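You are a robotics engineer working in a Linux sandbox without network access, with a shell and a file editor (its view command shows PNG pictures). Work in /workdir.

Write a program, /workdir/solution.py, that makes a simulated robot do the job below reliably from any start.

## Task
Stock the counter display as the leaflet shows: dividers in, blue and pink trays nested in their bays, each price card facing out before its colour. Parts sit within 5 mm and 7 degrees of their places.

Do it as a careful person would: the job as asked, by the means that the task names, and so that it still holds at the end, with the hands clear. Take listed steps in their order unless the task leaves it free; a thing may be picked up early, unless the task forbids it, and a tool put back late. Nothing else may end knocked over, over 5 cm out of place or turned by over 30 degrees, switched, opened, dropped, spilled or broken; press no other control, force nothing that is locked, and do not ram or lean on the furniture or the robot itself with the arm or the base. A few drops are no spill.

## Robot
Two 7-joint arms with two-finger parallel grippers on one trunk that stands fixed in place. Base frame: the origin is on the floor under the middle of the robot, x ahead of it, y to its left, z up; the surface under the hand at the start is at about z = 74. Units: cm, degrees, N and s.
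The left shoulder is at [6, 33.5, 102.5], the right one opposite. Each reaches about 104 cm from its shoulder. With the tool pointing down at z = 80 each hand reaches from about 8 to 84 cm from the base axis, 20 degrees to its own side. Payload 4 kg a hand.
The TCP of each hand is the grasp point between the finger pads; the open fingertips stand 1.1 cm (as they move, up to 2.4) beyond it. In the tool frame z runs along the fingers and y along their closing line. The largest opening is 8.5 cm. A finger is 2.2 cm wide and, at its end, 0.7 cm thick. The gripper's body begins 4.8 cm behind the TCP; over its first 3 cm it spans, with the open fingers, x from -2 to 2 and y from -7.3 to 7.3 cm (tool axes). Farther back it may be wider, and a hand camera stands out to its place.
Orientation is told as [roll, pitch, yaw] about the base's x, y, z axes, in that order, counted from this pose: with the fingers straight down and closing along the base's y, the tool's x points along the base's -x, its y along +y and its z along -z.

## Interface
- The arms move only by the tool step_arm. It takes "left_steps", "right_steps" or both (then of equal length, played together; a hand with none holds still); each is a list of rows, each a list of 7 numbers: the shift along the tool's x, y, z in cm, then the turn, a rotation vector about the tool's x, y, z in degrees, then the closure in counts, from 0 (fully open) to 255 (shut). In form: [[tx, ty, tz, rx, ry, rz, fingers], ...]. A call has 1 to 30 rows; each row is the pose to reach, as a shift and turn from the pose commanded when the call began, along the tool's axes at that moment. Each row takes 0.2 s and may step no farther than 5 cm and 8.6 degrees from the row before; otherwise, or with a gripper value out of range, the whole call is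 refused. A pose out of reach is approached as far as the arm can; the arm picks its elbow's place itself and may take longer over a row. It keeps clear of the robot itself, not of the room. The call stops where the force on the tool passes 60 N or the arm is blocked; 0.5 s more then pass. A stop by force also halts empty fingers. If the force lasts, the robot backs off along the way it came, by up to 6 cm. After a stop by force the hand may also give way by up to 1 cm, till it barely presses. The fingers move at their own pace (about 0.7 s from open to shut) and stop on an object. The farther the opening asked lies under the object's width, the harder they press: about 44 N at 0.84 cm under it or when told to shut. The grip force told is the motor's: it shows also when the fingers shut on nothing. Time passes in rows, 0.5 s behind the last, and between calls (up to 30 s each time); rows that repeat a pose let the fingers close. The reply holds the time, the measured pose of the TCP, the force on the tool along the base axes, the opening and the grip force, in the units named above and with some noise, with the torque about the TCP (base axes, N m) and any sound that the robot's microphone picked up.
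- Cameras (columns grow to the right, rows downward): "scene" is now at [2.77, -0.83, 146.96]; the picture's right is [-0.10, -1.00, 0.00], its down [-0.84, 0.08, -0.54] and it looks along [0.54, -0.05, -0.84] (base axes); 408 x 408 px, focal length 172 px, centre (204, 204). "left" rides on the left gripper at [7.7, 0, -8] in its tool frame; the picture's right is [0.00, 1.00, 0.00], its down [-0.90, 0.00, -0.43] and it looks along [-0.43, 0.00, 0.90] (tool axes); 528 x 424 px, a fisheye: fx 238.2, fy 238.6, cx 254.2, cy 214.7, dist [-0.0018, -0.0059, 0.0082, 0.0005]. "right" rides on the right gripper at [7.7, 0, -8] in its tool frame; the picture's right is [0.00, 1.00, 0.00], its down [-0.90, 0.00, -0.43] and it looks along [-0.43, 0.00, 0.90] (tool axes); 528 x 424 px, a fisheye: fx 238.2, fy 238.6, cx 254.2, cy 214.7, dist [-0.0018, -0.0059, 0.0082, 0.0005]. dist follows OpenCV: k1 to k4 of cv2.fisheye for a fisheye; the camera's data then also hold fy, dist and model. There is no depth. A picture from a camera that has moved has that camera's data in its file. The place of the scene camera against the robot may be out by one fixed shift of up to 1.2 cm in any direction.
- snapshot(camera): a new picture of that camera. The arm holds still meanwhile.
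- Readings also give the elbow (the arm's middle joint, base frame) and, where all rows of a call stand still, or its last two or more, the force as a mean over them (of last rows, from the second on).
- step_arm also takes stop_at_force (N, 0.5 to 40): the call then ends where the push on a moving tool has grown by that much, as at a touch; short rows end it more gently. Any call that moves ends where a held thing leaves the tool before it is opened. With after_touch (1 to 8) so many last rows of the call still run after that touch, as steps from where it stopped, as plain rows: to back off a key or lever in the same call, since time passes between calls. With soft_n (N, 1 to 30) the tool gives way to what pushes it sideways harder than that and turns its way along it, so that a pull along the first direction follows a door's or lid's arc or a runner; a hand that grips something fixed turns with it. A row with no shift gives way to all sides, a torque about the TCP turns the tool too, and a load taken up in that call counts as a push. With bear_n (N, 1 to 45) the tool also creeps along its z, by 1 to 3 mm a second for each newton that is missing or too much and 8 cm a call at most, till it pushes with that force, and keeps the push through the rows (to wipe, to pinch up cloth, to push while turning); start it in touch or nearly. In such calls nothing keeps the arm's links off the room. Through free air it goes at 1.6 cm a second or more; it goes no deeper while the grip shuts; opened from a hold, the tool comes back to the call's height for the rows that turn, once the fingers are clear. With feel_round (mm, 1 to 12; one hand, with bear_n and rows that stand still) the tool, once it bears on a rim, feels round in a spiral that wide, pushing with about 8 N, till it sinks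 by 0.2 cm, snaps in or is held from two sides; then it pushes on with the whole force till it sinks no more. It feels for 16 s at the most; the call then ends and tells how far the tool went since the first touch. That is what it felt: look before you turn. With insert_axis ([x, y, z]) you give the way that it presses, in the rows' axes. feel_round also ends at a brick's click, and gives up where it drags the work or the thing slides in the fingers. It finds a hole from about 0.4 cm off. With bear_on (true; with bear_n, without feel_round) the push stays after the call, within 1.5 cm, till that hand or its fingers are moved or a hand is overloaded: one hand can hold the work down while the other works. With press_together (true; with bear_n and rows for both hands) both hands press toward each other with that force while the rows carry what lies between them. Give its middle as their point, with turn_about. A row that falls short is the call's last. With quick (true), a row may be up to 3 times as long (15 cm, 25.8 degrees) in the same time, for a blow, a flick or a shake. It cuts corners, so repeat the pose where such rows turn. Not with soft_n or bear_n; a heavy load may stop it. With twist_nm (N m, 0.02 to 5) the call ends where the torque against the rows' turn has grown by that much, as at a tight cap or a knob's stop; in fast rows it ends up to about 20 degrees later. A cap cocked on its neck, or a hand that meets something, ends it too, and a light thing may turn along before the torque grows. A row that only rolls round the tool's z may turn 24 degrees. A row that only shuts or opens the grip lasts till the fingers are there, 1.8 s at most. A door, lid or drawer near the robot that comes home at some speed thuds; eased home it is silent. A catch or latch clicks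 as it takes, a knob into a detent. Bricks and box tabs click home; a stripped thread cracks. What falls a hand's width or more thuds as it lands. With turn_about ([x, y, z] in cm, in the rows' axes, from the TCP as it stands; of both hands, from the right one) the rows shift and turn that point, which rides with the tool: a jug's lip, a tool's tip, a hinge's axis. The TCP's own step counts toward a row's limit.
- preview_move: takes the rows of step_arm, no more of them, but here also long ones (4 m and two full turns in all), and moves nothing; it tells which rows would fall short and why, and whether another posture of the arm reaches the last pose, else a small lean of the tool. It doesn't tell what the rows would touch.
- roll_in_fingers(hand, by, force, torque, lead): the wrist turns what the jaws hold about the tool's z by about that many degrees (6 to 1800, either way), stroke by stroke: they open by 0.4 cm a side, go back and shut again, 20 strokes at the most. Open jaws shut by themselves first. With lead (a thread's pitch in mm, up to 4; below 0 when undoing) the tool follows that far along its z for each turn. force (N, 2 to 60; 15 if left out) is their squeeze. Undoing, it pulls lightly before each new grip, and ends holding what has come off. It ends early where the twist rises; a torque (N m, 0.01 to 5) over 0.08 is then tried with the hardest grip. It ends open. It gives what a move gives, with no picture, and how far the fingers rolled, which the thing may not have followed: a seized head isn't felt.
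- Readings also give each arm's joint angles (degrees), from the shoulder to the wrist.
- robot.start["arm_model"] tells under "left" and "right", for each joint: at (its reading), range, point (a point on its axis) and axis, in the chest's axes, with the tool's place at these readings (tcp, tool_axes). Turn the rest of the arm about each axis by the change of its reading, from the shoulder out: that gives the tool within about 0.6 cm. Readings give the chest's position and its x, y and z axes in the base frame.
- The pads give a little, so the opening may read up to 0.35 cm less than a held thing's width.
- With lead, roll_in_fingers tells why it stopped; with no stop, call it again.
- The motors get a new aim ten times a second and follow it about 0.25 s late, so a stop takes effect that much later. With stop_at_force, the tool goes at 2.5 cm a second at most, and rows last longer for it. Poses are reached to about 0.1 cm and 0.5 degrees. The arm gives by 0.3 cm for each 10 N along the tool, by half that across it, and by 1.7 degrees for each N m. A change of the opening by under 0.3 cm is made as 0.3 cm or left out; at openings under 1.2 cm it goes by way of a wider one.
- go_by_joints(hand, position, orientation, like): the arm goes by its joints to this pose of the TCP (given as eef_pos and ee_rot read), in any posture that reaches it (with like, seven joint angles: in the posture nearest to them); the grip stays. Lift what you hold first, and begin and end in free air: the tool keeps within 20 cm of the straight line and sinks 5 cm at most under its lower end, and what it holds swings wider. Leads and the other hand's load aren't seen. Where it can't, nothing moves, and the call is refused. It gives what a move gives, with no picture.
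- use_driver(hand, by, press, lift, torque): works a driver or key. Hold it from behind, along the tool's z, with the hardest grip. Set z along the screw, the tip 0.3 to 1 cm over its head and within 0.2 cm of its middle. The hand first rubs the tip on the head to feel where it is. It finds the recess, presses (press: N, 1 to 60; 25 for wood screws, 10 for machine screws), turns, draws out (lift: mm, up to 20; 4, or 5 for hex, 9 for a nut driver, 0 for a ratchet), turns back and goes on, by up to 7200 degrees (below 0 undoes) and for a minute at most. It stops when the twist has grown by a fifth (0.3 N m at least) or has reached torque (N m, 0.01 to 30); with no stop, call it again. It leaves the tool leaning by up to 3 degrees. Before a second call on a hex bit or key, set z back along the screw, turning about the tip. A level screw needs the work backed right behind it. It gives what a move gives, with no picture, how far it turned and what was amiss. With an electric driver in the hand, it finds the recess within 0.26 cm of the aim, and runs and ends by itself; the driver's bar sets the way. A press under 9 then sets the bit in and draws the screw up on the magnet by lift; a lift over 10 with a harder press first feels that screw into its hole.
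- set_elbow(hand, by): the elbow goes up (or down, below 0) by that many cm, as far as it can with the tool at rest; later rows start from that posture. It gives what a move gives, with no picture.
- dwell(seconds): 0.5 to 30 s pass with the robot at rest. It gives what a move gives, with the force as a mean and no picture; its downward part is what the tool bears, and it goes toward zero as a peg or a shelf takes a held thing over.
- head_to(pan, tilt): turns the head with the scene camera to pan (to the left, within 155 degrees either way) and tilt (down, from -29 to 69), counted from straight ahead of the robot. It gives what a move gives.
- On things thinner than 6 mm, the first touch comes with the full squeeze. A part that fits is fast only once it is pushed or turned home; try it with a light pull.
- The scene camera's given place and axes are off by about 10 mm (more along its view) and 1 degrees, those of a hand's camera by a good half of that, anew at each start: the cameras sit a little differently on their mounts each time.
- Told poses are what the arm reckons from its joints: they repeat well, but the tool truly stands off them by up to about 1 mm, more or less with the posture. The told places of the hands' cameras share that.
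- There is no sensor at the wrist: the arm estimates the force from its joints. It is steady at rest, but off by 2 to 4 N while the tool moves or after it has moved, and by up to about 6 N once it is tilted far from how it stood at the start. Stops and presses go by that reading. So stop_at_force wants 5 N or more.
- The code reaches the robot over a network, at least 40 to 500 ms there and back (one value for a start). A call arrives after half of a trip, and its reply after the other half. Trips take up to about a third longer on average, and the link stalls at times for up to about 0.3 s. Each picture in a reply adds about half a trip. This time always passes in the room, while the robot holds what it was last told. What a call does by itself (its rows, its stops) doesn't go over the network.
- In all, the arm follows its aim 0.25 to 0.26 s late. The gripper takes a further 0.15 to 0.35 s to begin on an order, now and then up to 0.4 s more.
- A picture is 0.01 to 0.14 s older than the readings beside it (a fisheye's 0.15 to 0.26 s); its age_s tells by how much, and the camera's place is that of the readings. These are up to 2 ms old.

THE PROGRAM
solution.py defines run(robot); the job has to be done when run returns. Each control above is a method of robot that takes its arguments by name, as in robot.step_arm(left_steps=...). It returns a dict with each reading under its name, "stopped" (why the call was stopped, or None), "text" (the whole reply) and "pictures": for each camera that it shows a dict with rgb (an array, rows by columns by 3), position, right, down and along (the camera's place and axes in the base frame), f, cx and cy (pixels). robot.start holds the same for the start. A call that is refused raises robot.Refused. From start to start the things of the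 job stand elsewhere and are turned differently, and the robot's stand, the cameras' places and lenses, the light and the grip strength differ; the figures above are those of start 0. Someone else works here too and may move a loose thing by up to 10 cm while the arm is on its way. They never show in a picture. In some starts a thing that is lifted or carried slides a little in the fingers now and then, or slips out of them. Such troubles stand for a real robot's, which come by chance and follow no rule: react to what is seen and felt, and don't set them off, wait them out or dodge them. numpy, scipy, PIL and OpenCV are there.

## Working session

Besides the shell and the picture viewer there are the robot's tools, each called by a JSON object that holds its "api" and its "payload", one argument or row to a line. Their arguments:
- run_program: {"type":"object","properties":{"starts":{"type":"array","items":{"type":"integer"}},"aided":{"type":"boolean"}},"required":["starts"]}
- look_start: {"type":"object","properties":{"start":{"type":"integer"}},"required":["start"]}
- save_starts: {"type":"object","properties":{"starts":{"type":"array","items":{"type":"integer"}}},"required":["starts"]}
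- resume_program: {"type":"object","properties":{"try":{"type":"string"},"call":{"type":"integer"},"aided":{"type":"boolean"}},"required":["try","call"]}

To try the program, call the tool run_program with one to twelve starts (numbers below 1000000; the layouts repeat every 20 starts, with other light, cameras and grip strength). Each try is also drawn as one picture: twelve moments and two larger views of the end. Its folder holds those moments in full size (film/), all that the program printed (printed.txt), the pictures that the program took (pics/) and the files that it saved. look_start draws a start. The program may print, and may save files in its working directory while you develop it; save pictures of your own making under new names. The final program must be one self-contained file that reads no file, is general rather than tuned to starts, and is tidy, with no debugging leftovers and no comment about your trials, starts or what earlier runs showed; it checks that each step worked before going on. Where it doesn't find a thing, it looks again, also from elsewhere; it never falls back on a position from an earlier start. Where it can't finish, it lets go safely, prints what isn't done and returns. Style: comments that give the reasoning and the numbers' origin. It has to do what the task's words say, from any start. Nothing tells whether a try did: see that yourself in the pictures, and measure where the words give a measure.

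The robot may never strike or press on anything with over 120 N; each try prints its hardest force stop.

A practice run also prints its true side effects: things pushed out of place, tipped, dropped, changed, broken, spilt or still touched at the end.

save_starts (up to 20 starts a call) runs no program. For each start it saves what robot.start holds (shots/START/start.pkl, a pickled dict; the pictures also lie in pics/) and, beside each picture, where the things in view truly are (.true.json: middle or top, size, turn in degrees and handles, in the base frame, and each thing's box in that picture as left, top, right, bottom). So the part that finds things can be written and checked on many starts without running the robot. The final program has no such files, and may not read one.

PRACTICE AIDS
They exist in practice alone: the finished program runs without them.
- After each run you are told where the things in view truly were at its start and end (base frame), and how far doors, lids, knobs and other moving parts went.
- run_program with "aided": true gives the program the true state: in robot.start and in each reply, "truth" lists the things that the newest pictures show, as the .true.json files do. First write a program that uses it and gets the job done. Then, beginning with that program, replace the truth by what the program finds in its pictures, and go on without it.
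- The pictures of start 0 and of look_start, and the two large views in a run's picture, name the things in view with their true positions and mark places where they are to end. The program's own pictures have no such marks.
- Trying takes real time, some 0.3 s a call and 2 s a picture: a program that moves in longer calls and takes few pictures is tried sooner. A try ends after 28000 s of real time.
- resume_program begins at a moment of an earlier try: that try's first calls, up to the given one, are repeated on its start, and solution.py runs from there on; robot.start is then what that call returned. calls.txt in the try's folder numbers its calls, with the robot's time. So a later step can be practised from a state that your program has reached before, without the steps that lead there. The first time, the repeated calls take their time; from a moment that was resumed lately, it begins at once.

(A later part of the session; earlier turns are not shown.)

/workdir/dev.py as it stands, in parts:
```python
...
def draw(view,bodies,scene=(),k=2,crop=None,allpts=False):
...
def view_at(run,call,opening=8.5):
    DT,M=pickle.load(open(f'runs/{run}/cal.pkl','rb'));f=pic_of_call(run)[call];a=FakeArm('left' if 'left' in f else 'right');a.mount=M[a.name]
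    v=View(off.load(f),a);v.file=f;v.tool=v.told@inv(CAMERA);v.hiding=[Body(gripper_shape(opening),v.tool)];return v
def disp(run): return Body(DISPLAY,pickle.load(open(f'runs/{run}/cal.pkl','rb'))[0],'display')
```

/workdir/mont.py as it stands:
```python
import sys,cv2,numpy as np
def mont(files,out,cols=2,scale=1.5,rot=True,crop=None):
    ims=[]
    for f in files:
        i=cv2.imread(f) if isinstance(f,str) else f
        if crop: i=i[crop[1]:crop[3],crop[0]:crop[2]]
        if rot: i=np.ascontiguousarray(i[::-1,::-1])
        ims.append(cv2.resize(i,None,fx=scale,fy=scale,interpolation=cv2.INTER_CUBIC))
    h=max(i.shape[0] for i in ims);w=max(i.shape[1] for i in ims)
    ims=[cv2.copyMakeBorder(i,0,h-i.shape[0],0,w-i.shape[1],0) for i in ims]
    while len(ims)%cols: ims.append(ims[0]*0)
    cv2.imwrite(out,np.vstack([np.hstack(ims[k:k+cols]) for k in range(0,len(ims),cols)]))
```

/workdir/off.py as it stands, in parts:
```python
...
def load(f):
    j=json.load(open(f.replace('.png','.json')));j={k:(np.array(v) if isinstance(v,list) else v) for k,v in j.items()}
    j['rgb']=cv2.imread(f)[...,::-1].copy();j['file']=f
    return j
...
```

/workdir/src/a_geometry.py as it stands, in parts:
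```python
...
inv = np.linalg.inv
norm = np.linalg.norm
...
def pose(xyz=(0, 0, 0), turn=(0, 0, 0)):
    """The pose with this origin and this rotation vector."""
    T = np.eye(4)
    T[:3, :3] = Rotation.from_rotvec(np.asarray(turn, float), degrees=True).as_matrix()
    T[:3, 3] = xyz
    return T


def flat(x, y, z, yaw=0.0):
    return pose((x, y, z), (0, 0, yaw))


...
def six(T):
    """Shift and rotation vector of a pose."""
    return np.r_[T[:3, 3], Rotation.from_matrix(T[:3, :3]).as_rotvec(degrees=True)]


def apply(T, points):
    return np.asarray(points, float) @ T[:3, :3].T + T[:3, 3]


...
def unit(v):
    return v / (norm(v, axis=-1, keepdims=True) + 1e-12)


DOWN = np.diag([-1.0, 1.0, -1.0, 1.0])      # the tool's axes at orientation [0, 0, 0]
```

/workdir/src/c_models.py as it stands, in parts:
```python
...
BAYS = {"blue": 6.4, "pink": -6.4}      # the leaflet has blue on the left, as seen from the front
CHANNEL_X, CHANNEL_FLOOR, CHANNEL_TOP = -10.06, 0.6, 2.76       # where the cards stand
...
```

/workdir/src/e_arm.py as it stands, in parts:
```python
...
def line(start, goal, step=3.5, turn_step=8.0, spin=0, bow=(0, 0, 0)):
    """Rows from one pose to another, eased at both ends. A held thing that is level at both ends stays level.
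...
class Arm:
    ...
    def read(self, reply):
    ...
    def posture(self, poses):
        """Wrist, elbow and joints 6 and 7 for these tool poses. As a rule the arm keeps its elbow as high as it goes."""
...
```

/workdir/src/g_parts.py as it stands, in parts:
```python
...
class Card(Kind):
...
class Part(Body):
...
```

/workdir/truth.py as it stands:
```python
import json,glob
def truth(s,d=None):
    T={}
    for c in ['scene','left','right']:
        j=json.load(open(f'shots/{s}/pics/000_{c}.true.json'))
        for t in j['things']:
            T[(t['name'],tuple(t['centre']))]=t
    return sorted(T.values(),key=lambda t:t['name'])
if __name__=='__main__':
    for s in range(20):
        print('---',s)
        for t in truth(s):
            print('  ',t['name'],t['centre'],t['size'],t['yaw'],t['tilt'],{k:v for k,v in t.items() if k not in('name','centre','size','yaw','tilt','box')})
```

```bash
cd /workdir && f() { grep -v -E "preview|not workable|as much as|shift True|faces_out|overview|refit|calibrate|short 0.0|free_hand" runs/014_start$1/log.txt | sed -e 's/display \[[^]]*\]//' -e 's/  */ /g' | cut -c1-170; }; f 2 | grep -E "!!|RAISED" | head -4; echo == 4; f 4 | grep -E "lead|seated|slide_tray" | head -40;  f 4 | awk '/choose .blue card/{p=1} p' | head -42; echo == 5; f 5 | grep -E "lead|seated|slide_tray" | head -24;  f 5 | awk '/choose .blue card/{p=1} p' | head -12
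```

```text
173 297 !! stopped in row 6 (right hand): the held thing left the tool; the commanded pose is now the [] time: 297.2 | left_eef_pos: [29.93, 47.88, 108.04] | left_ee_rot:
173 297 shift_part RAISED Trouble('the blue tray slipped out of the fingers')
173 297 carry_out RAISED Trouble('the blue tray slipped out of the fingers')
323 543 !! stopped in row 7 (left hand): the held thing left the tool; the commanded pose is now the [] time: 542.9 | left_eef_pos: [52.31, 49.19, 85.21] | left_ee_rot: [
== 4
 96 172 seated: [-0.06 -0.01 -0.04 0.07 0.24 -0.08] share 0.95 169 fits 1 true-est [ 0.07 -0.05 0.01] yaw 0.0 tilt 0 est [ 0.07 -12.81 2.21]
127 220 seated: [-0.07 -0.01 -0.01 -0.01 0.1 -0.19] share 0.83 147 fits 1 true-est [ 0.06 -0.07 0.01] yaw 0.0 tilt 0 est [0.06 0.01 2.2 ]
158 273 seated: [-0.06 -0.03 -0.01 -0.18 0.17 -0.05] share 0.93 165 fits 1 true-est [-0.03 -0.02 0.01] yaw 0.0 tilt 0 est [ 0.06 12.78 2.2 ]
186 331 seated: [-0.08 -0.13 -0.09 0.24 0.23 -0.53] share 0.67 138 fits 1 true-est [-0.03 0.01 0.05] yaw 90.0 tilt 0 est [0.1 6.56 2.11]
211 376 seated: [ 0.01 -0.08 -0.07 0.1 0.14 -0.73] share 0.77 157 fits 1 true-est [-0.06 0.08 0. ] yaw 89.0 tilt 0 est [ 0.02 -6.34 2.12]
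231 415 lead 0.7
236 427 seated: [-0.06 0.09 -0.13 0.5 -0.02 -0.04] share 0.90 161 fits 1 true-est [-0.01 -0.05 0.09] yaw 90.0 tilt 0 est [-0.05 6.51 2.71]
301 531 lead 0.5
306 542 seated: [-0.18 -0.14 -0.14 0.45 0.28 -0.46] share 0.78 164 fits 1 true-est [-0.11 -0.01 0.08] yaw -90.0 tilt 0 est [ 0.15 -6.28 2.66]
327 572 lead 0.25
332 582 seated: [-0.03 0.08 -0.14 0.22 -0.16 -0.2 ] share 0.99 207 fits 1 true-est [ 0.08 -0.06 -0. ] yaw -90.0 tilt 0 est [-0.04 6.48 3.29]
375 620 lead 0.7
380 631 seated: [ 0.06 0.1 -0.13 -0.21 -0.19 -0.21] share 0.98 162 fits 1 true-est [-0.09 0.03 -0.03] yaw -90.0 tilt 0 est [ 0.04 -6.32 3.28]
397 653 lead 0.7
402 664 seated: [ 0.14 -0.23 0.01 -0.5 -0.32 0.18] share 0.74 161 fits 1 true-est [ 0.1 -0.03 -0.16] yaw -90.0 tilt 0 est [-0.18 6.61 4.02]
402 664 slide_tray [58.07 4.34 78.09]
409 679 seated: [-0.11 -0.07 -0.14 0.11 -0.02 -0.22] share 0.88 141 fits 1 true-est [-0.08 -0.01 0. ] yaw -90.0 tilt 0 est [0.08 6.41 3.94]
450 686 choose (blue card[ 74.88 -41.18 74.81 0.04 -0.4 -1.46], right, 9, place[-10.06 6.4 0.6 ], 9.53)
466 727 held: [ 0.06 0.02 -0.07 -0.01 0.09 0. ] share 0.59 76 fits 1 true-est [ 0.03 -0.08 -0.12] yaw -90.0 tilt 0 
469 730 held: [-0.01 -0.01 0.03 -0. 0.77 0. ] share 0.81 107 fits 1 true-est [ 0.01 -0.1 -0.01] yaw -90.0 tilt 0 
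469 730 short 0.5
470 733 !! ['right hand out of reach, approached as far as the arm can: row 1 (row 1: joint 1, 7 at its end (1 is at the shoulder); short by 0.4 cm and 1.0 degrees)'] tim
470 733 shift False off [ 0.05 -0.02 0.35 1.12 -0.13 -0.04] z 4.22 F [-0.3 -1.9 0.4] open 0.14 j [ 175. -72. 96. 92. -109. -69. -176.]
471 736 !! ['right hand out of reach, approached as far as the arm can: row 11 (row 11: joint 1, 7 at its end (1 is at the shoulder); short by 0.4 cm and 1.0 degrees)'] t
471 736 shift False off [-0.02 0.02 1.18 1.12 0.35 0.09] z 2.35 F [0.7 1.5 1.6] open 0.14 j [ 175. -73. 97. 93. -108. -67. -176.]
472 737 !! ['right hand out of reach, approached as far as the arm can: row 3 (row 3: joint 1, 7 at its end (1 is at the shoulder); short by 0.6 cm and 1.0 degrees)'] tim
472 737 shift False off [ 0.12 -0.38 -0.59 0.22 -0.14 0.06] z 3.69 F [ 0.4 -2. 0.8] open 0.14 j [ 175. -72. 96. 92. -109. -69. -175.]
474 737 held: [ 0.11 0. -0.16 -0. -1.78 0. ] share 0.68 86 fits 1 true-est [-0.04 -0.13 -0.26] yaw -90.0 tilt 0 
477 740 held: [-0.1 -0.01 0.05 0. 1.46 -0. ] share 0.51 65 fits 1 true-est [-0.03 -0.06 -0.2 ] yaw -90.0 tilt 1 
477 740 short 0.6000000000000001
479 744 !! ['right hand out of reach, approached as far as the arm can: row 5 (row 5: joint 1, 7 at its end (1 is at the shoulder); short by 0.3 cm and 0.0 degrees)'] tim
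479 744 shift False off [-0.05 -0.15 1.99 0.6 0.36 0.09] z 3.27 F [-0.3 -2.3 0.3] open 0.14 j [ 175. -73. 96. 92. -108. -69. -176.]
482 746 held: [-0.08 0. 0.15 -0. 0.3 -0. ] share 0.51 67 fits 1 true-est [ 0.04 -0.06 -0.01] yaw -90.0 tilt 0 
482 746 short 0.5
483 748 !! ['right hand out of reach, approached as far as the arm can: row 1 (row 1: joint 1, 7 at its end (1 is at the shoulder); short by 0.5 cm and 1.0 degrees)'] tim
483 748 shift False off [ 0.19 -0.17 0.25 0.89 -0.13 0.07] z 4.12 F [ 0.2 -1.3 0.4] open 0.14 j [ 175. -72. 95. 92. -109. -69. -176.]
484 750 !! ['right hand out of reach, approached as far as the arm can: row 9 (row 9: joint 1, 7 at its end (1 is at the shoulder); short by 0.4 cm and 1.0 degrees)'] tim
484 750 shift False off [ 0.19 -0.26 1.65 0.89 -0.12 0.17] z 2.82 F [-0.8 -0.3 4.5] open 0.14 j [ 175. -72. 97. 93. -108. -67. -176.]
485 751 !! ['right hand out of reach, approached as far as the arm can: row 2 (row 2: joint 1, 7 at its end (1 is at the shoulder); short by 0.8 cm and 1.0 degrees)'] tim
485 751 shift False off [-0. -0.32 -0.92 0.39 0.45 0.12] z 3.35 F [-0.2 -2.4 0. ] open 0.14 j [ 176. -72. 97. 92. -110. -68. -175.]
487 751 held: [ 0.11 0.01 -0.09 -0. 0.15 0. ] share 0.75 98 fits 1 true-est [-0.02 -0.12 -0.05] yaw -90.0 tilt 0 
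488 754 !! ['right hand out of reach, approached as far as the arm can: row 2 (row 2: joint 1, 7 at its end (1 is at the shoulder); short by 0.5 cm and 1.0 degrees)'] tim
488 754 shift False off [-0. -0.22 -0.37 0.54 -0.13 0.2 ] z 3.89 F [ 1.1 -2.2 -0.8] open 0.14 j [ 176. -71. 96. 92. -109. -68. -176.]
490 754 held: [ 0.07 -0.01 -0.33 0. -0.95 0. ] share 0.55 67 fits 1 true-est [-0.01 -0.07 -0.42] yaw -90.0 tilt 0 
490 754 short 0.9
492 758 shift False off [ 0.11 -0.06 2.31 0.09 -0.12 0.19] z 3.87 F [-0.1 -1.3 1.5] open 0.14 j [ 175. -73. 96. 92. -108. -69. -175.]
495 759 held: [ 0.05 0.01 0.04 -0. -0.73 0. ] share 0.62 77 fits 1 true-est [ 0.03 -0.09 -0.46] yaw -90.0 tilt 0 
495 759 short 0.9
497 764 shift False off [ 0.03 0.08 1.69 0.05 -0.02 -0.19] z 3.26 F [ 0.2 -1.5 2.7] open 0.14 j [ 175. -70. 100. 94. -110. -64. -176.]
497 764 carry_out RAISED Trouble('the blue card does not go into its place')
505 786 shift False off [ 0.11 0.05 1.8 -0.09 0.19 -0.07] z 2.44 F [ 1.6 -1. 2.1] open 0.14 j [ 151. -83. 93. 35. -112. -91. -98.]
507 791 shift False off [ 0.03 0.01 1.81 -0.09 -0.29 -0.11] z 2.44 F [ 0.3 -1.2 2.3] open 0.14 j [ 150. -83. 93. 36. -112. -91. -98.]
509 797 shift False off [-0.05 0. 0.62 0.41 0.19 -0.08] z 1.25 F [-0.7 0.3 0.2] open 0.14 j [ 150. -84. 92. 36. -111. -90. -98.]
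511 802 shift False off [ 0.1 0.02 1.82 -0.08 -0.29 0.39] z 2.45 F [ 0.3 -1.6 1.6] open 0.14 j [ 151. -83. 91. 34. -110. -92. -97.]
513 806 shift False off [ 0.02 0. 1.8 -0.19 0.19 -0.07] z 2.43 F [ 0.3 -0.2 3.2] open 0.14 j [ 150. -83. 91. 36. -110. -92. -99.]
515 811 review [ 74.61 -41.18 76.42]
610 1004 unwind
611 1011 unwound left [-15.7 -6.2 7.9 106. 0.9 80.6 83.3]
614 1023 unwind
== 5
124 242 seated: [-0.05 -0.03 -0.05 -0.05 -0.08 0.11] share 0.94 163 fits 1 true-est [0.11 0.05 0.13] yaw 0.0 tilt 0 est [ 0.05 -12.8 2.18]
155 302 seated: [-0.03 0. 0.01 -0.12 -0.01 -0.17] share 0.86 153 fits 1 true-est [-0.04 -0.01 0.1 ] yaw 0.0 tilt 0 est [ 0.04 -0. 2.25]
202 388 seated: [ 0.02 0.02 0.02 0.19 -0.03 -0.27] share 0.90 161 fits 1 true-est [-0.03 -0.03 0.09] yaw 0.0 tilt 0 est [ 0.01 12.81 2.22]
227 436 seated: [-0.03 0.11 -0.06 -0.31 -0.07 0.36] share 0.81 166 fits 1 true-est [0.04 0.06 0.21] yaw -90.0 tilt 0 est [0.03 6.27 2.17]
254 489 seated: [ 0.14 0.03 -0.1 -0.08 0.04 -0.44] share 0.70 150 fits 1 true-est [ 0.03 -0.04 0.26] yaw -90.0 tilt 0 est [ 0.16 -6.37 2.16]
274 532 lead 0.5
279 544 seated: [-0.25 0.03 -0.16 0.28 0.29 0.03] share 0.73 152 fits 1 true-est [-0.15 -0.1 -0.26] yaw -90.0 tilt 0 est [0.25 6.4 2.62]
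279 544 slide_tray [53.01 9.4 76.69]
286 559 seated: [-0.04 0.06 -0.11 0.56 -0.15 0.38] share 0.79 136 fits 1 true-est [ 0.05 -0.05 0.27] yaw 90.0 tilt 0 est [0.07 6.33 2.74]
303 581 lead 0.5
308 593 seated: [-0.29 -0.11 -0.16 0.2 0.21 -0.86] share 0.85 171 fits 1 true-est [-0.13 -0.12 -0.28] yaw -91.0 tilt 0 est [ 0.29 -6.3 2.67]
308 593 slide_tray [53.04 -3.39 76.66]
315 608 seated: [-0.08 -0.06 -0.07 0.32 0.11 -0.44] share 0.96 162 fits 1 true-est [ 0.09 -0.08 0.27] yaw 89.0 tilt 0 est [ 0.12 -6.37 2.75]
332 632 lead 0.25
337 644 seated: [ 0.19 -0.07 -0.16 -0.23 -0.07 0.06] share 0.83 167 fits 1 true-est [-0.08 -0.07 0.23] yaw -90.0 tilt 0 est [0.18 6.34 3.28]
358 682 lead 0.25
363 693 seated: [-0.21 -0.01 -0.11 0.18 0.09 -0.65] share 0.75 163 fits 1 true-est [-0.01 -0.1 0.13] yaw -90.0 tilt 0 est [ 0.18 -6.37 3.31]
383 729 lead 0.5
388 741 seated: [ 0.16 -0.14 -0.13 0.24 0.01 0.36] share 0.90 186 fits 1 true-est [-0.06 0.09 0.17] yaw -90.0 tilt 0 est [0.16 6.27 3.89]
934 1752 seated: [ 0.1 -0.08 -0.01 0.65 -0.81 0.13] share 0.77 126 fits 1 true-est [0.02 0.03 0.08] yaw -90.0 tilt 0 est [-9.96 6.35 0.62]
966 1817 seated: [ 0.01 -0.16 -0.01 -0.37 0.19 -0.35] share 0.47 69 fits 1 true-est [0.02 0.07 0.06] yaw -90.0 tilt 0 est [-10.04 -6.57 0.62]
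391 741 choose (blue card[ 71.04 -33.39 74.68 0.18 -0.53 23.88], right, 0, place[-10.06 6.4 0.6 ], 5.70)
407 775 held: [ 0.25 -0. -0.14 0. 0.66 0. ] share 0.94 105 fits 1 true-est [-0.05 -0.18 0.02] yaw -90.0 tilt 0 
410 779 held: [ 0.12 0. -0.48 0. 0.25 -0. ] share 0.70 76 fits 1 true-est [-0.06 -0.36 -0.37] yaw -90.0 tilt 1 
413 782 held: [-0.13 -0. 0.43 0. 2.17 -0. ] share 0.71 86 fits 1 true-est [-0.01 -0.29 -0.06] yaw -90.0 tilt 1 
413 782 short 0.5
415 787 shift False off [-0.02 0.02 1.58 -0.1 0.13 0.1 ] z 2.75 F [-0.1 -1.1 1.9] open 0.17 j [ 36. 52. -27. 75. 26. 62. 23.]
418 789 held: [ 0.14 -0.01 -0.34 0. -1.94 -0. ] share 0.73 77 fits 1 true-est [ 0.02 -0.3 -0.33] yaw -90.0 tilt 3 
418 789 short 0.8
420 794 shift False off [ 0.03 0.03 1.73 0.26 -0.17 0.07] z 3.19 F [-0.6 -1.1 1.6] open 0.17 j [ 34. 50. -27. 78. 25. 59. 23.]
423 796 held: [-0.2 0.02 0.29 -0. 2.08 0.01] share 0.73 85 fits 1 true-est [-0.03 -0.28 -0. ] yaw -90.0 tilt 2 
423 796 short 0.6000000000000001
425 801 shift False off [ 0.04 -0.01 1.5 0.05 -0.07 -0.21] z 2.79 F [-0.4 -0.6 1.5] open 0.17 j [ 36. 51. -26. 75. 26. 62. 22.]
```

```bash
cd /workdir && cat > t22.py <<'EOF'
exec(open('dev.py').read())
import sys
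def swivel(sh,el,wr):
    a=unit(wr-sh);up=unit(np.array([0,0,1.])-a[2]*a);e=unit(el-sh-((el-sh)@a)*a)
    return np.degrees(np.arctan2(np.cross(a,up)@e,up@e))
def rows(run,name):
    out=[];last=None
    for c,n,r in pickle.load(open(f'runs/{run}/trace.pkl','rb')):
        j=np.array(r[name+'_joint angles'])
        if last is not None and abs(j-last).max()<8: continue
        last=j
        T=pose(r[name+'_eef_pos']);T[:3,:3]=Rotation.from_euler('xyz',r[name+'_ee_rot'],degrees=True).as_matrix();T=T@DOWN
        side=1 if name=='left' else -1;sh=np.array([6,33.5*side,102.5]);wr=T[:3,3]-31*T[:3,2]
        a=Arm.__new__(Arm);a.side=side;a.shoulder=sh;_,el,b,tw=a.posture(T[None])
        out.append((c,T[:3,3].round(),np.array(r[name+'_ee_rot']).round(),j.round(),round(side*swivel(sh,np.array(r[name+'_elbow']),wr)),round(b[0]),round(tw[0])))
    return out
if __name__=='__main__':
    for o in rows(sys.argv[1],sys.argv[2]):
        if int(sys.argv[3])<=o[0]<=int(sys.argv[4]): print(o[0],*[' '.join('%4d'%x for x in v)+' |' for v in o[1:4]],'sw',o[4],'nom',o[5],o[6])
EOF
python3 t22.py 014_start4 right 0 300; echo; python3 t22.py 014_start5 left 0 330
```

```text
2   44  -13  104 |    0    0    0 |    2   22  -38   86   14   77  140 | sw -17 nom 76 152
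14   30  -16  108 |    0    0  -90 |    5   -2  -29  102   -1   80   56 | sw 1 nom 80 54
17   55  -42  108 |    0    0  -35 |  -20   27  -16   66    7   88  150 | sw -10 nom 88 155
20   62  -30  108 |    0    0 -160 |    6   36    8   50   -5   94   20 | sw 4 nom 94 16
23   32  -45  108 |    0    0 -180 |   -6   -4   17  104    1   80   24 | sw -2 nom 80 24
43   55  -20   92 |    0  -33   90 |    5   35   15   92  -46   67  -58 | sw 9 nom 62 -65
46   56   -2   92 |    0    0   70 |   47   46   32   66  -23   74 -127 | sw 23 nom 72 -142
49   56   -2   92 |    0    0  160 |   37   44   11   64   -8   72  -47 | sw 7 nom 73 -53
52   56   -2   92 |    0    0 -110 |   27   44  -10   64    7   72   34 | sw -8 nom 72 38
55   56   -2   92 |    0    0  -20 |   18   48  -31   64   23   74  114 | sw -24 nom 72 128
58   30  -47  108 |    0    0 -120 |  -31   -4   -1  104    0   80   90 | sw 0 nom 80 89
60   71  -38   92 |    0    0  -82 |   -8   55  -12   43   10   82   98 | sw -12 nom 82 102
63   71  -43   92 |    0    0   92 |   -2   55   22   44  -18   84  -72 | sw 18 nom 82 -80
64   71  -44   91 |    0    0   69 |   -1   56   27   44  -22   84  -92 | sw 21 nom 82 -103
67   73  -41   92 |    0    0  174 |   -5   60    8   32   -7   89    3 | sw 5 nom 88 0
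73   43   -7   85 |    0    0  102 |   53   34   26  102  -19   49  -96 | sw 14 nom 47 -115
78   43   -6   78 |    0    0  101 |   50   41   23  104  -24   39  -93 | sw 14 nom 37 -115
80   43   -7   85 |    0    0  101 |   53   34   26  101  -19   49  -96 | sw 15 nom 47 -115
82   56  -15   85 |    0    0  180 |   23   40    5   85   -4   55  -17 | sw 2 nom 55 -21
104   37    0   85 |    0    0   96 |   66   34   28  102  -20   49 -112 | sw 15 nom 47 -131
109   37    0   78 |    0    0   96 |   63   41   24  105  -25   39 -108 | sw 15 nom 36 -131
111   37    0   85 |    0    0   96 |   66   34   28  102  -20   49 -112 | sw 15 nom 47 -131
113   55   -2   85 |    0    0  180 |   35   47    5   72   -4   62  -30 | sw 3 nom 62 -33
125   58   -2   87 |    0    0  180 |   33   49    5   63   -4   69  -28 | sw 3 nom 69 -31
129   30  -47  108 |    0    0 -120 |  -13   -5   16  105    2   80   88 | sw -2 nom 80 89
146   56   -5   94 |    0  -32   88 |   20   36   11   87  -45   59  -78 | sw 6 nom 55 -83
160   31  -46  108 |    0   -1 -124 |  -12   -5   14  105    2   80   82 | sw -2 nom 80 82
218   35  -49   95 |   15    0   69 |  -12   21   20  102   -4   73  -77 | sw 8 nom 73 -85
219   40  -51   84 |   28    0  -80 |  -19   26   36  136  -83   39 -136 | sw 15 nom 23 -140
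223   41  -51   82 |   28    0  -80 |  -20   32   34  136  -92   40 -128 | sw 17 nom 22 -124
224   43  -51   78 |   28    0  -80 |  -18   39   32  135 -102   42 -121 | sw 18 nom 23 -109
226   43  -51   85 |   28    0  -80 |  -16   26   34  132  -81   37 -143 | sw 14 nom 22 -149
228   47    4   88 |   28    0  -90 |   64   34   15  101 -153  -32 -164 | sw 8 nom 36 4
233   49    4   82 |   30    0  -90 |   66   42   20  103 -149  -21 -170 | sw 12 nom 29 -10
235   46    4   89 |   30    0  -90 |   70   33   19  104 -150  -30 -170 | sw 10 nom 36 -3
238   30  -47  108 |    0    0 -120 |   34  -10   54  106 -172  -81 -102 | sw -13 nom 80 89
255   41  -20  100 |    0    0  -65 |  144  -25  105  105 -155  -71 -111 | sw -29 nom 66 95
258   43  -34  100 |    0    0   85 |  128  -60   68  104 -126 -101   24 | sw -83 nom 66 -95
261   50  -25  100 |    0    0 -170 |  145  -59   78   90 -122 -100  129 | sw -78 nom 70 0
264   38  -39  105 |    0    0    0 |   94  -19   86  105 -160  -77  -13 | sw -26 nom 74 -171
265   30  -47  108 |    0    0 -120 |   43  -14   60  106 -168  -81 -106 | sw -18 nom 80 90

2   36   22  106 |    0    0  165 |   48    0   28  103    0   77   -4 | sw 0 nom 77 -6
3   30   16  108 |    0    0   90 |   54   -3   19  103    1   80   54 | sw -1 nom 80 54
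6   55   42  108 |    0    0   35 |    7   28   31   67  -14   89  166 | sw 17 nom 88 155
9   62   30  108 |    0    0  160 |   25   42   57   51  -35  101   36 | sw 42 nom 95 16
12   32   45  108 |    0    0 -180 |   54  -14   65  105   13   81    8 | sw -19 nom 80 24
27   50   21   92 |    0  -33  -90 |   34   44   67  103  -66   91  -36 | sw 43 nom 59 -61
30   51    3   92 |    0    0  -70 |   70   58   82   79  -58   89 -103 | sw 65 nom 66 -144
33   51    3   92 |    0    0 -160 |   66   50   66   78  -45   80  -20 | sw 48 nom 66 -54
36   51    3   92 |    0    0  110 |   58   42   44   79  -30   71   59 | sw 30 nom 66 36
39   51    3   92 |    0    0   20 |   46   38   22   78  -15   67  138 | sw 14 nom 65 126
42   30   48  108 |    0    0  120 |   33  -10   56  105    8   80   82 | sw -12 nom 80 92
71   45   10  108 |    0    0 -160 |   50   20   30   77  -10   85  -41 | sw 12 nom 84 -51
74   65   19  108 |    0    0  120 |   17   45   15   32  -11  103   50 | sw 10 nom 103 46
77   45   55  108 |    0    0   90 |  -19   19   15   78   -5   84  124 | sw 6 nom 84 119
80   28   32  108 |    0    0   40 |   -2  -12   -4  111   -1   82  139 | sw 2 nom 82 136
95   30   48  108 |    0    0  120 |  -21   -4   10  104    0   80   92 | sw -1 nom 80 92
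112   51    6   94 |    0  -32  -89 |   14   30    2   97  -42   52  -78 | sw 0 nom 51 -79
131   40    5   86 |    0   -4  116 |   26   34  -21   99   16   53   10 | sw -13 nom 52 22
132   39    5   85 |    0    0   97 |   22   33  -27  105   20   46   24 | sw -16 nom 44 42
137   39    5   78 |    0    0   97 |   25   40  -22  109   25   36   20 | sw -15 nom 33 43
139   38    5   85 |    0    0   97 |   22   33  -27  106   20   46   24 | sw -16 nom 44 42
141   51    3   85 |    0    0  179 |   31   41   -5   83    4   55  -36 | sw -4 nom 56 -34
163   39    5   85 |    0    0   97 |   22   33  -27  105   20   46   24 | sw -16 nom 44 42
166   42   11  100 |    0    0 -116 |   36   17    7   96   -2   67  -93 | sw 2 nom 67 -96
169   34    2  100 |    0    0   56 |   24   20  -33   95   12   68   64 | sw -14 nom 67 75
170   33    1  100 |    0    0   34 |   22   22  -38   94   14   69   82 | sw -17 nom 68 96
173   44    1  100 |    0    0  139 |   33   29  -12   78    6   73   -4 | sw -7 nom 73 0
179   29    0   85 |    0    0  -89 |   68   28   18  111  -13   42 -133 | sw 8 nom 42 -146
184   29    0   78 |    0    0  -89 |   65   36   15  114  -17   31 -130 | sw 8 nom 31 -146
186   29    0   85 |    0    0  -89 |   68   28   19  111  -13   43 -133 | sw 8 nom 42 -146
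188   51   16   85 |    0    0 -180 |   18   35   -5   96    4   49  -25 | sw -4 nom 49 -22
204   30   48  108 |    0    0  120 |  -29   -4    3  104    0   80   92 | sw 0 nom 80 91
234   52   27   84 |  -28    0  -94 |    7   53    0   67   -1   87  -92 | sw -1 nom 88 -93
240   48   27   78 |  -28    0  -94 |    6   55   -1   78    0   75  -92 | sw -2 nom 75 -92
242   48   27   85 |  -28    0  -94 |    6   49   -1   76   -1   83  -92 | sw -2 nom 83 -93
244   43   -3   89 |  -28    0   94 |   36   34  -33  105   61   52  -19 | sw -20 nom 39 -5
247   45   -3   86 |  -30    1   90 |   37   38  -29  107   70   45  -23 | sw -19 nom 31 -11
250   45   -3   80 |  -31    0   90 |   41   44  -24  109   81   42  -35 | sw -17 nom 27 -27
253   42   -3   86 |  -30    0   90 |   41   36  -29  111   70   46  -28 | sw -18 nom 33 -17
260   41   47   85 |  -29    0  -77 |  -15   44    7   87   -1   77  -81 | sw 4 nom 77 -86
261   41   62   84 |  -28    0  -21 |  -38   51   17   74  -21   85 -100 | sw 12 nom 82 -109
266   40   59   78 |  -28    0  -21 |  -36   54   16   83  -23   74  -98 | sw 12 nom 70 -108
270   42   20   87 |  -28    0  146 |   26   28  -21  118   49   54  -46 | sw -11 nom 47 -38
271   43   10   88 |  -28    0   90 |   25   24  -28  125   71   34  -20 | sw -13 nom 24 -10
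273   45    9   87 |  -30    1   90 |   26   27  -25  125   80   32  -27 | sw -12 nom 21 -21
276   45   10   82 |  -30    1   90 |   28   33  -22  128   96   32  -45 | sw -13 nom 21 -47
278   41   10   88 |  -30    0   90 |   28   22  -27  129   75   34  -28 | sw -11 nom 25 -20
281   53    9   87 |    0    0   90 |   -1   50  -53   83   42   67   32 | sw -41 nom 57 63
282   53    9   80 |    0    0   90 |    0   56  -48   87   47   58   29 | sw -40 nom 47 63
285   53    9   90 |    0    0   90 |   -1   47  -53   81   39   70   34 | sw -39 nom 61 63
291   32  -18   84 |  -28    0   83 |   55   48  -37   91   67   60  -26 | sw -28 nom 43 -9
300   42   -3   88 |  -28    0   90 |   34   36  -37  106   66   51  -20 | sw -23 nom 35 -4
305   45   -3   82 |  -30    1   89 |   37   42  -30  109   79   45  -32 | sw -21 nom 28 -21
307   41   -3   88 |  -30    1   89 |   37   34  -35  110   68   50  -25 | sw -21 nom 35 -11
310   53   -3   87 |    0    0   89 |   14   59  -56   66   47   77   26 | sw -48 nom 66 53
311   53   -3   80 |    0    0   89 |   15   64  -52   70   50   68   23 | sw -47 nom 56 53
314   53   -3   90 |    0    0   90 |   15   57  -56   63   44   80   26 | sw -47 nom 70 52
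320   50  -21   84 |  -28    0   91 |   46   61  -38   63   66   67   -6 | sw -34 nom 53 9
329   42    9   88 |  -28    0   90 |   14   27  -44  125   74   42  -23 | sw -21 nom 25 -8
```

```bash
cd /workdir && cat > t23.py <<'EOF'
exec(open('dev.py').read())
S=pickle.load(open('shots/4/start.pkl','rb'))
class K:
    def __init__(s,name):
        m=S['arm_model'][name];s.at=np.array(m['at']);s.p=np.array(m['point'])+S['chest position'];s.a=unit(np.array(m['axis']))
        s.T=pose(np.array(m['tcp'])+S['chest position']);s.T[:3,:3]=Rotation.from_matrix(np.array(m['tool_axes']).T).as_matrix()
    def fk(s,q):
        M=np.eye(4);P=[];A=[]
        for p,a,d in zip(s.p,s.a,q-s.at):
            P.append(apply(M,p));A.append(M[:3,:3]@a);M=M@pose(p)@pose(turn=a*d)@pose(-p)
        return M@s.T,np.array(P),np.array(A)
    def follow(s,q,path,W=np.ones(7),k=0,q0=0):
        q=np.array(q,float)
        for G in path:
            for _ in range(2):
                T,P,A=s.fk(q);J=np.vstack([np.cross(A,T[:3,3]-P).T/100,A.T])
                e=np.r_[(G[:3,3]-T[:3,3])/100,Rotation.from_matrix(G[:3,:3]@T[:3,:3].T).as_rotvec()]
                Ji=W[:,None]*J.T@inv(J*W@J.T+1e-6*np.eye(6))
                q+=np.degrees(Ji@e)
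            q+=k*(np.eye(7)-Ji@J)@(q0-q)
        return q
def tool(r,name):
    T=pose(r[name+'_eef_pos']);T[:3,:3]=Rotation.from_euler('xyz',r[name+'_ee_rot'],degrees=True).as_matrix();return T@DOWN
if __name__=='__main__':
  for run,name,pairs in(('014_start4','right',[(14,17),(17,20),(46,49),(49,52),(52,55),(80,82),(111,113)]),('014_start5','left',[(3,6),(6,9),(9,12),(30,33),(33,36),(36,39),(71,74),(74,77),(139,141),(186,188)])):
    tr={c:r for c,n,r in pickle.load(open(f'runs/{run}/trace.pkl','rb'))};k=K(name)
    for a,b in pairs:
        qa,qb=[np.array(tr[c][name+'_joint angles']) for c in(a,b)]
        print(a,b,'fk err',norm(k.fk(qb)[0][:3,3]-tool(tr[b],name)[:3,3]).round(2),qb.round(),(k.follow(qa,line(tool(tr[a],name),tool(tr[b],name),1,2))-qb).round())
EOF
python3 t23.py
```

```text
14 17 fk err 0.02 [-20.  27. -16.  66.   7.  88. 150.] [-0. -0. -0.  0.  0. -0. -0.]
17 20 fk err 0.03 [ 6. 36.  8. 50. -5. 94. 20.] [ 0. -0.  1.  0. -1. -0.  0.]
46 49 fk err 0.09 [ 37.  44.  11.  64.  -8.  72. -47.] [ 0.  0.  1.  0. -0. -0.  0.]
49 52 fk err 0.05 [ 27.  44. -10.  64.   7.  72.  34.] [-0.  0. -1. -0.  1.  0. -0.]
52 55 fk err 0.05 [ 18.  48. -31.  64.  23.  74. 114.] [ 0.  0.  0.  0. -0. -0.  0.]
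80 82 fk err 0.06 [ 23.  40.   5.  85.  -4.  55. -17.] [ 0.  0.  0. -0. -0. -0.  0.]
111 113 fk err 0.08 [ 35.  47.   5.  72.  -4.  62. -30.] [ 0. -0.  0.  0. -0. -0.  0.]
3 6 fk err 0.08 [  7.  28.  31.  67. -14.  89. 166.] [ 2.  0.  3.  0. -1.  0.  1.]
6 9 fk err 0.04 [ 25.  42.  57.  51. -35. 101.  36.] [-0. -0. -1. -0.  1. -0. -0.]
9 12 fk err 0.03 [ 54. -14.  65. 105.  13.  81.   8.] [-0.  0. -0. -0. -0.  0. -0.]
30 33 fk err 0.09 [ 66.  50.  66.  78. -45.  80. -20.] [ 0. -0.  0.  0. -0. -0.  0.]
33 36 fk err 0.1 [ 58.  42.  44.  79. -30.  71.  59.] [ 0.  0.  1.  0. -1.  0.  1.]
36 39 fk err 0.05 [ 46.  38.  22.  78. -15.  67. 138.] [-0. -0. -0.  0.  0. -0. -0.]
71 74 fk err 0.02 [ 17.  45.  15.  32. -11. 103.  50.] [-0. -0. -1.  0.  0. -0. -0.]
74 77 fk err 0.02 [-19.  19.  15.  78.  -5.  84. 124.] [ 0.  0.  0.  0. -0.  0.  0.]
139 141 fk err 0.04 [ 31.  41.  -5.  83.   4.  55. -36.] [ 1. -0.  1.  0. -1. -0.  1.]
186 188 fk err 0.04 [ 18.  35.  -5.  96.   4.  49. -25.] [-0.  0. -0. -0.  0.  0. -0.]
```

```bash
cd /workdir && cat > t21.py <<'EOF'
exec(open('dev.py').read())
ims=[]
for run,c,tint,op in(('014_start5',410,'blue',.17),('014_start2',402,'blue',.17),('014_start2',453,'pink',1.3)):
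    vs=[view_at(run,c-1,op),view_at(run,c)];tool=vs[0].tool;vs[1].hiding+=vs[0].hiding
    k=Card(tint);p=Part(k,tool@inv(k.grasps[0].tool));d=disp(run)
    if op>1: p.T=d.T@flat(CHANNEL_X,BAYS[tint],CHANNEL_FLOOR)
    print(six(inv(d.T)@p.T),six(inv(d.T)@vs[1].T))
    ims.append(np.vstack([draw(v,[p],[d],k=5,crop=(apply(p.T,(0,0,2)),250)) for v in vs]))
cv2.imwrite('v/a.png',np.hstack(ims))
EOF
python3 t21.py
```

```text
[-10.081   6.097   4.107  -0.71   -0.03   -0.114] [-19.675  35.276  23.269 119.957  21.593  11.365]
[-10.12    6.013   4.272  -0.611  -0.192  -0.204] [-26.141  26.529  29.97  126.915  46.884  19.246]
[-10.06  -6.4    0.6   -0.    -0.     0.  ] [-26.218  13.848  29.97  127.025  46.726  19.201]
```

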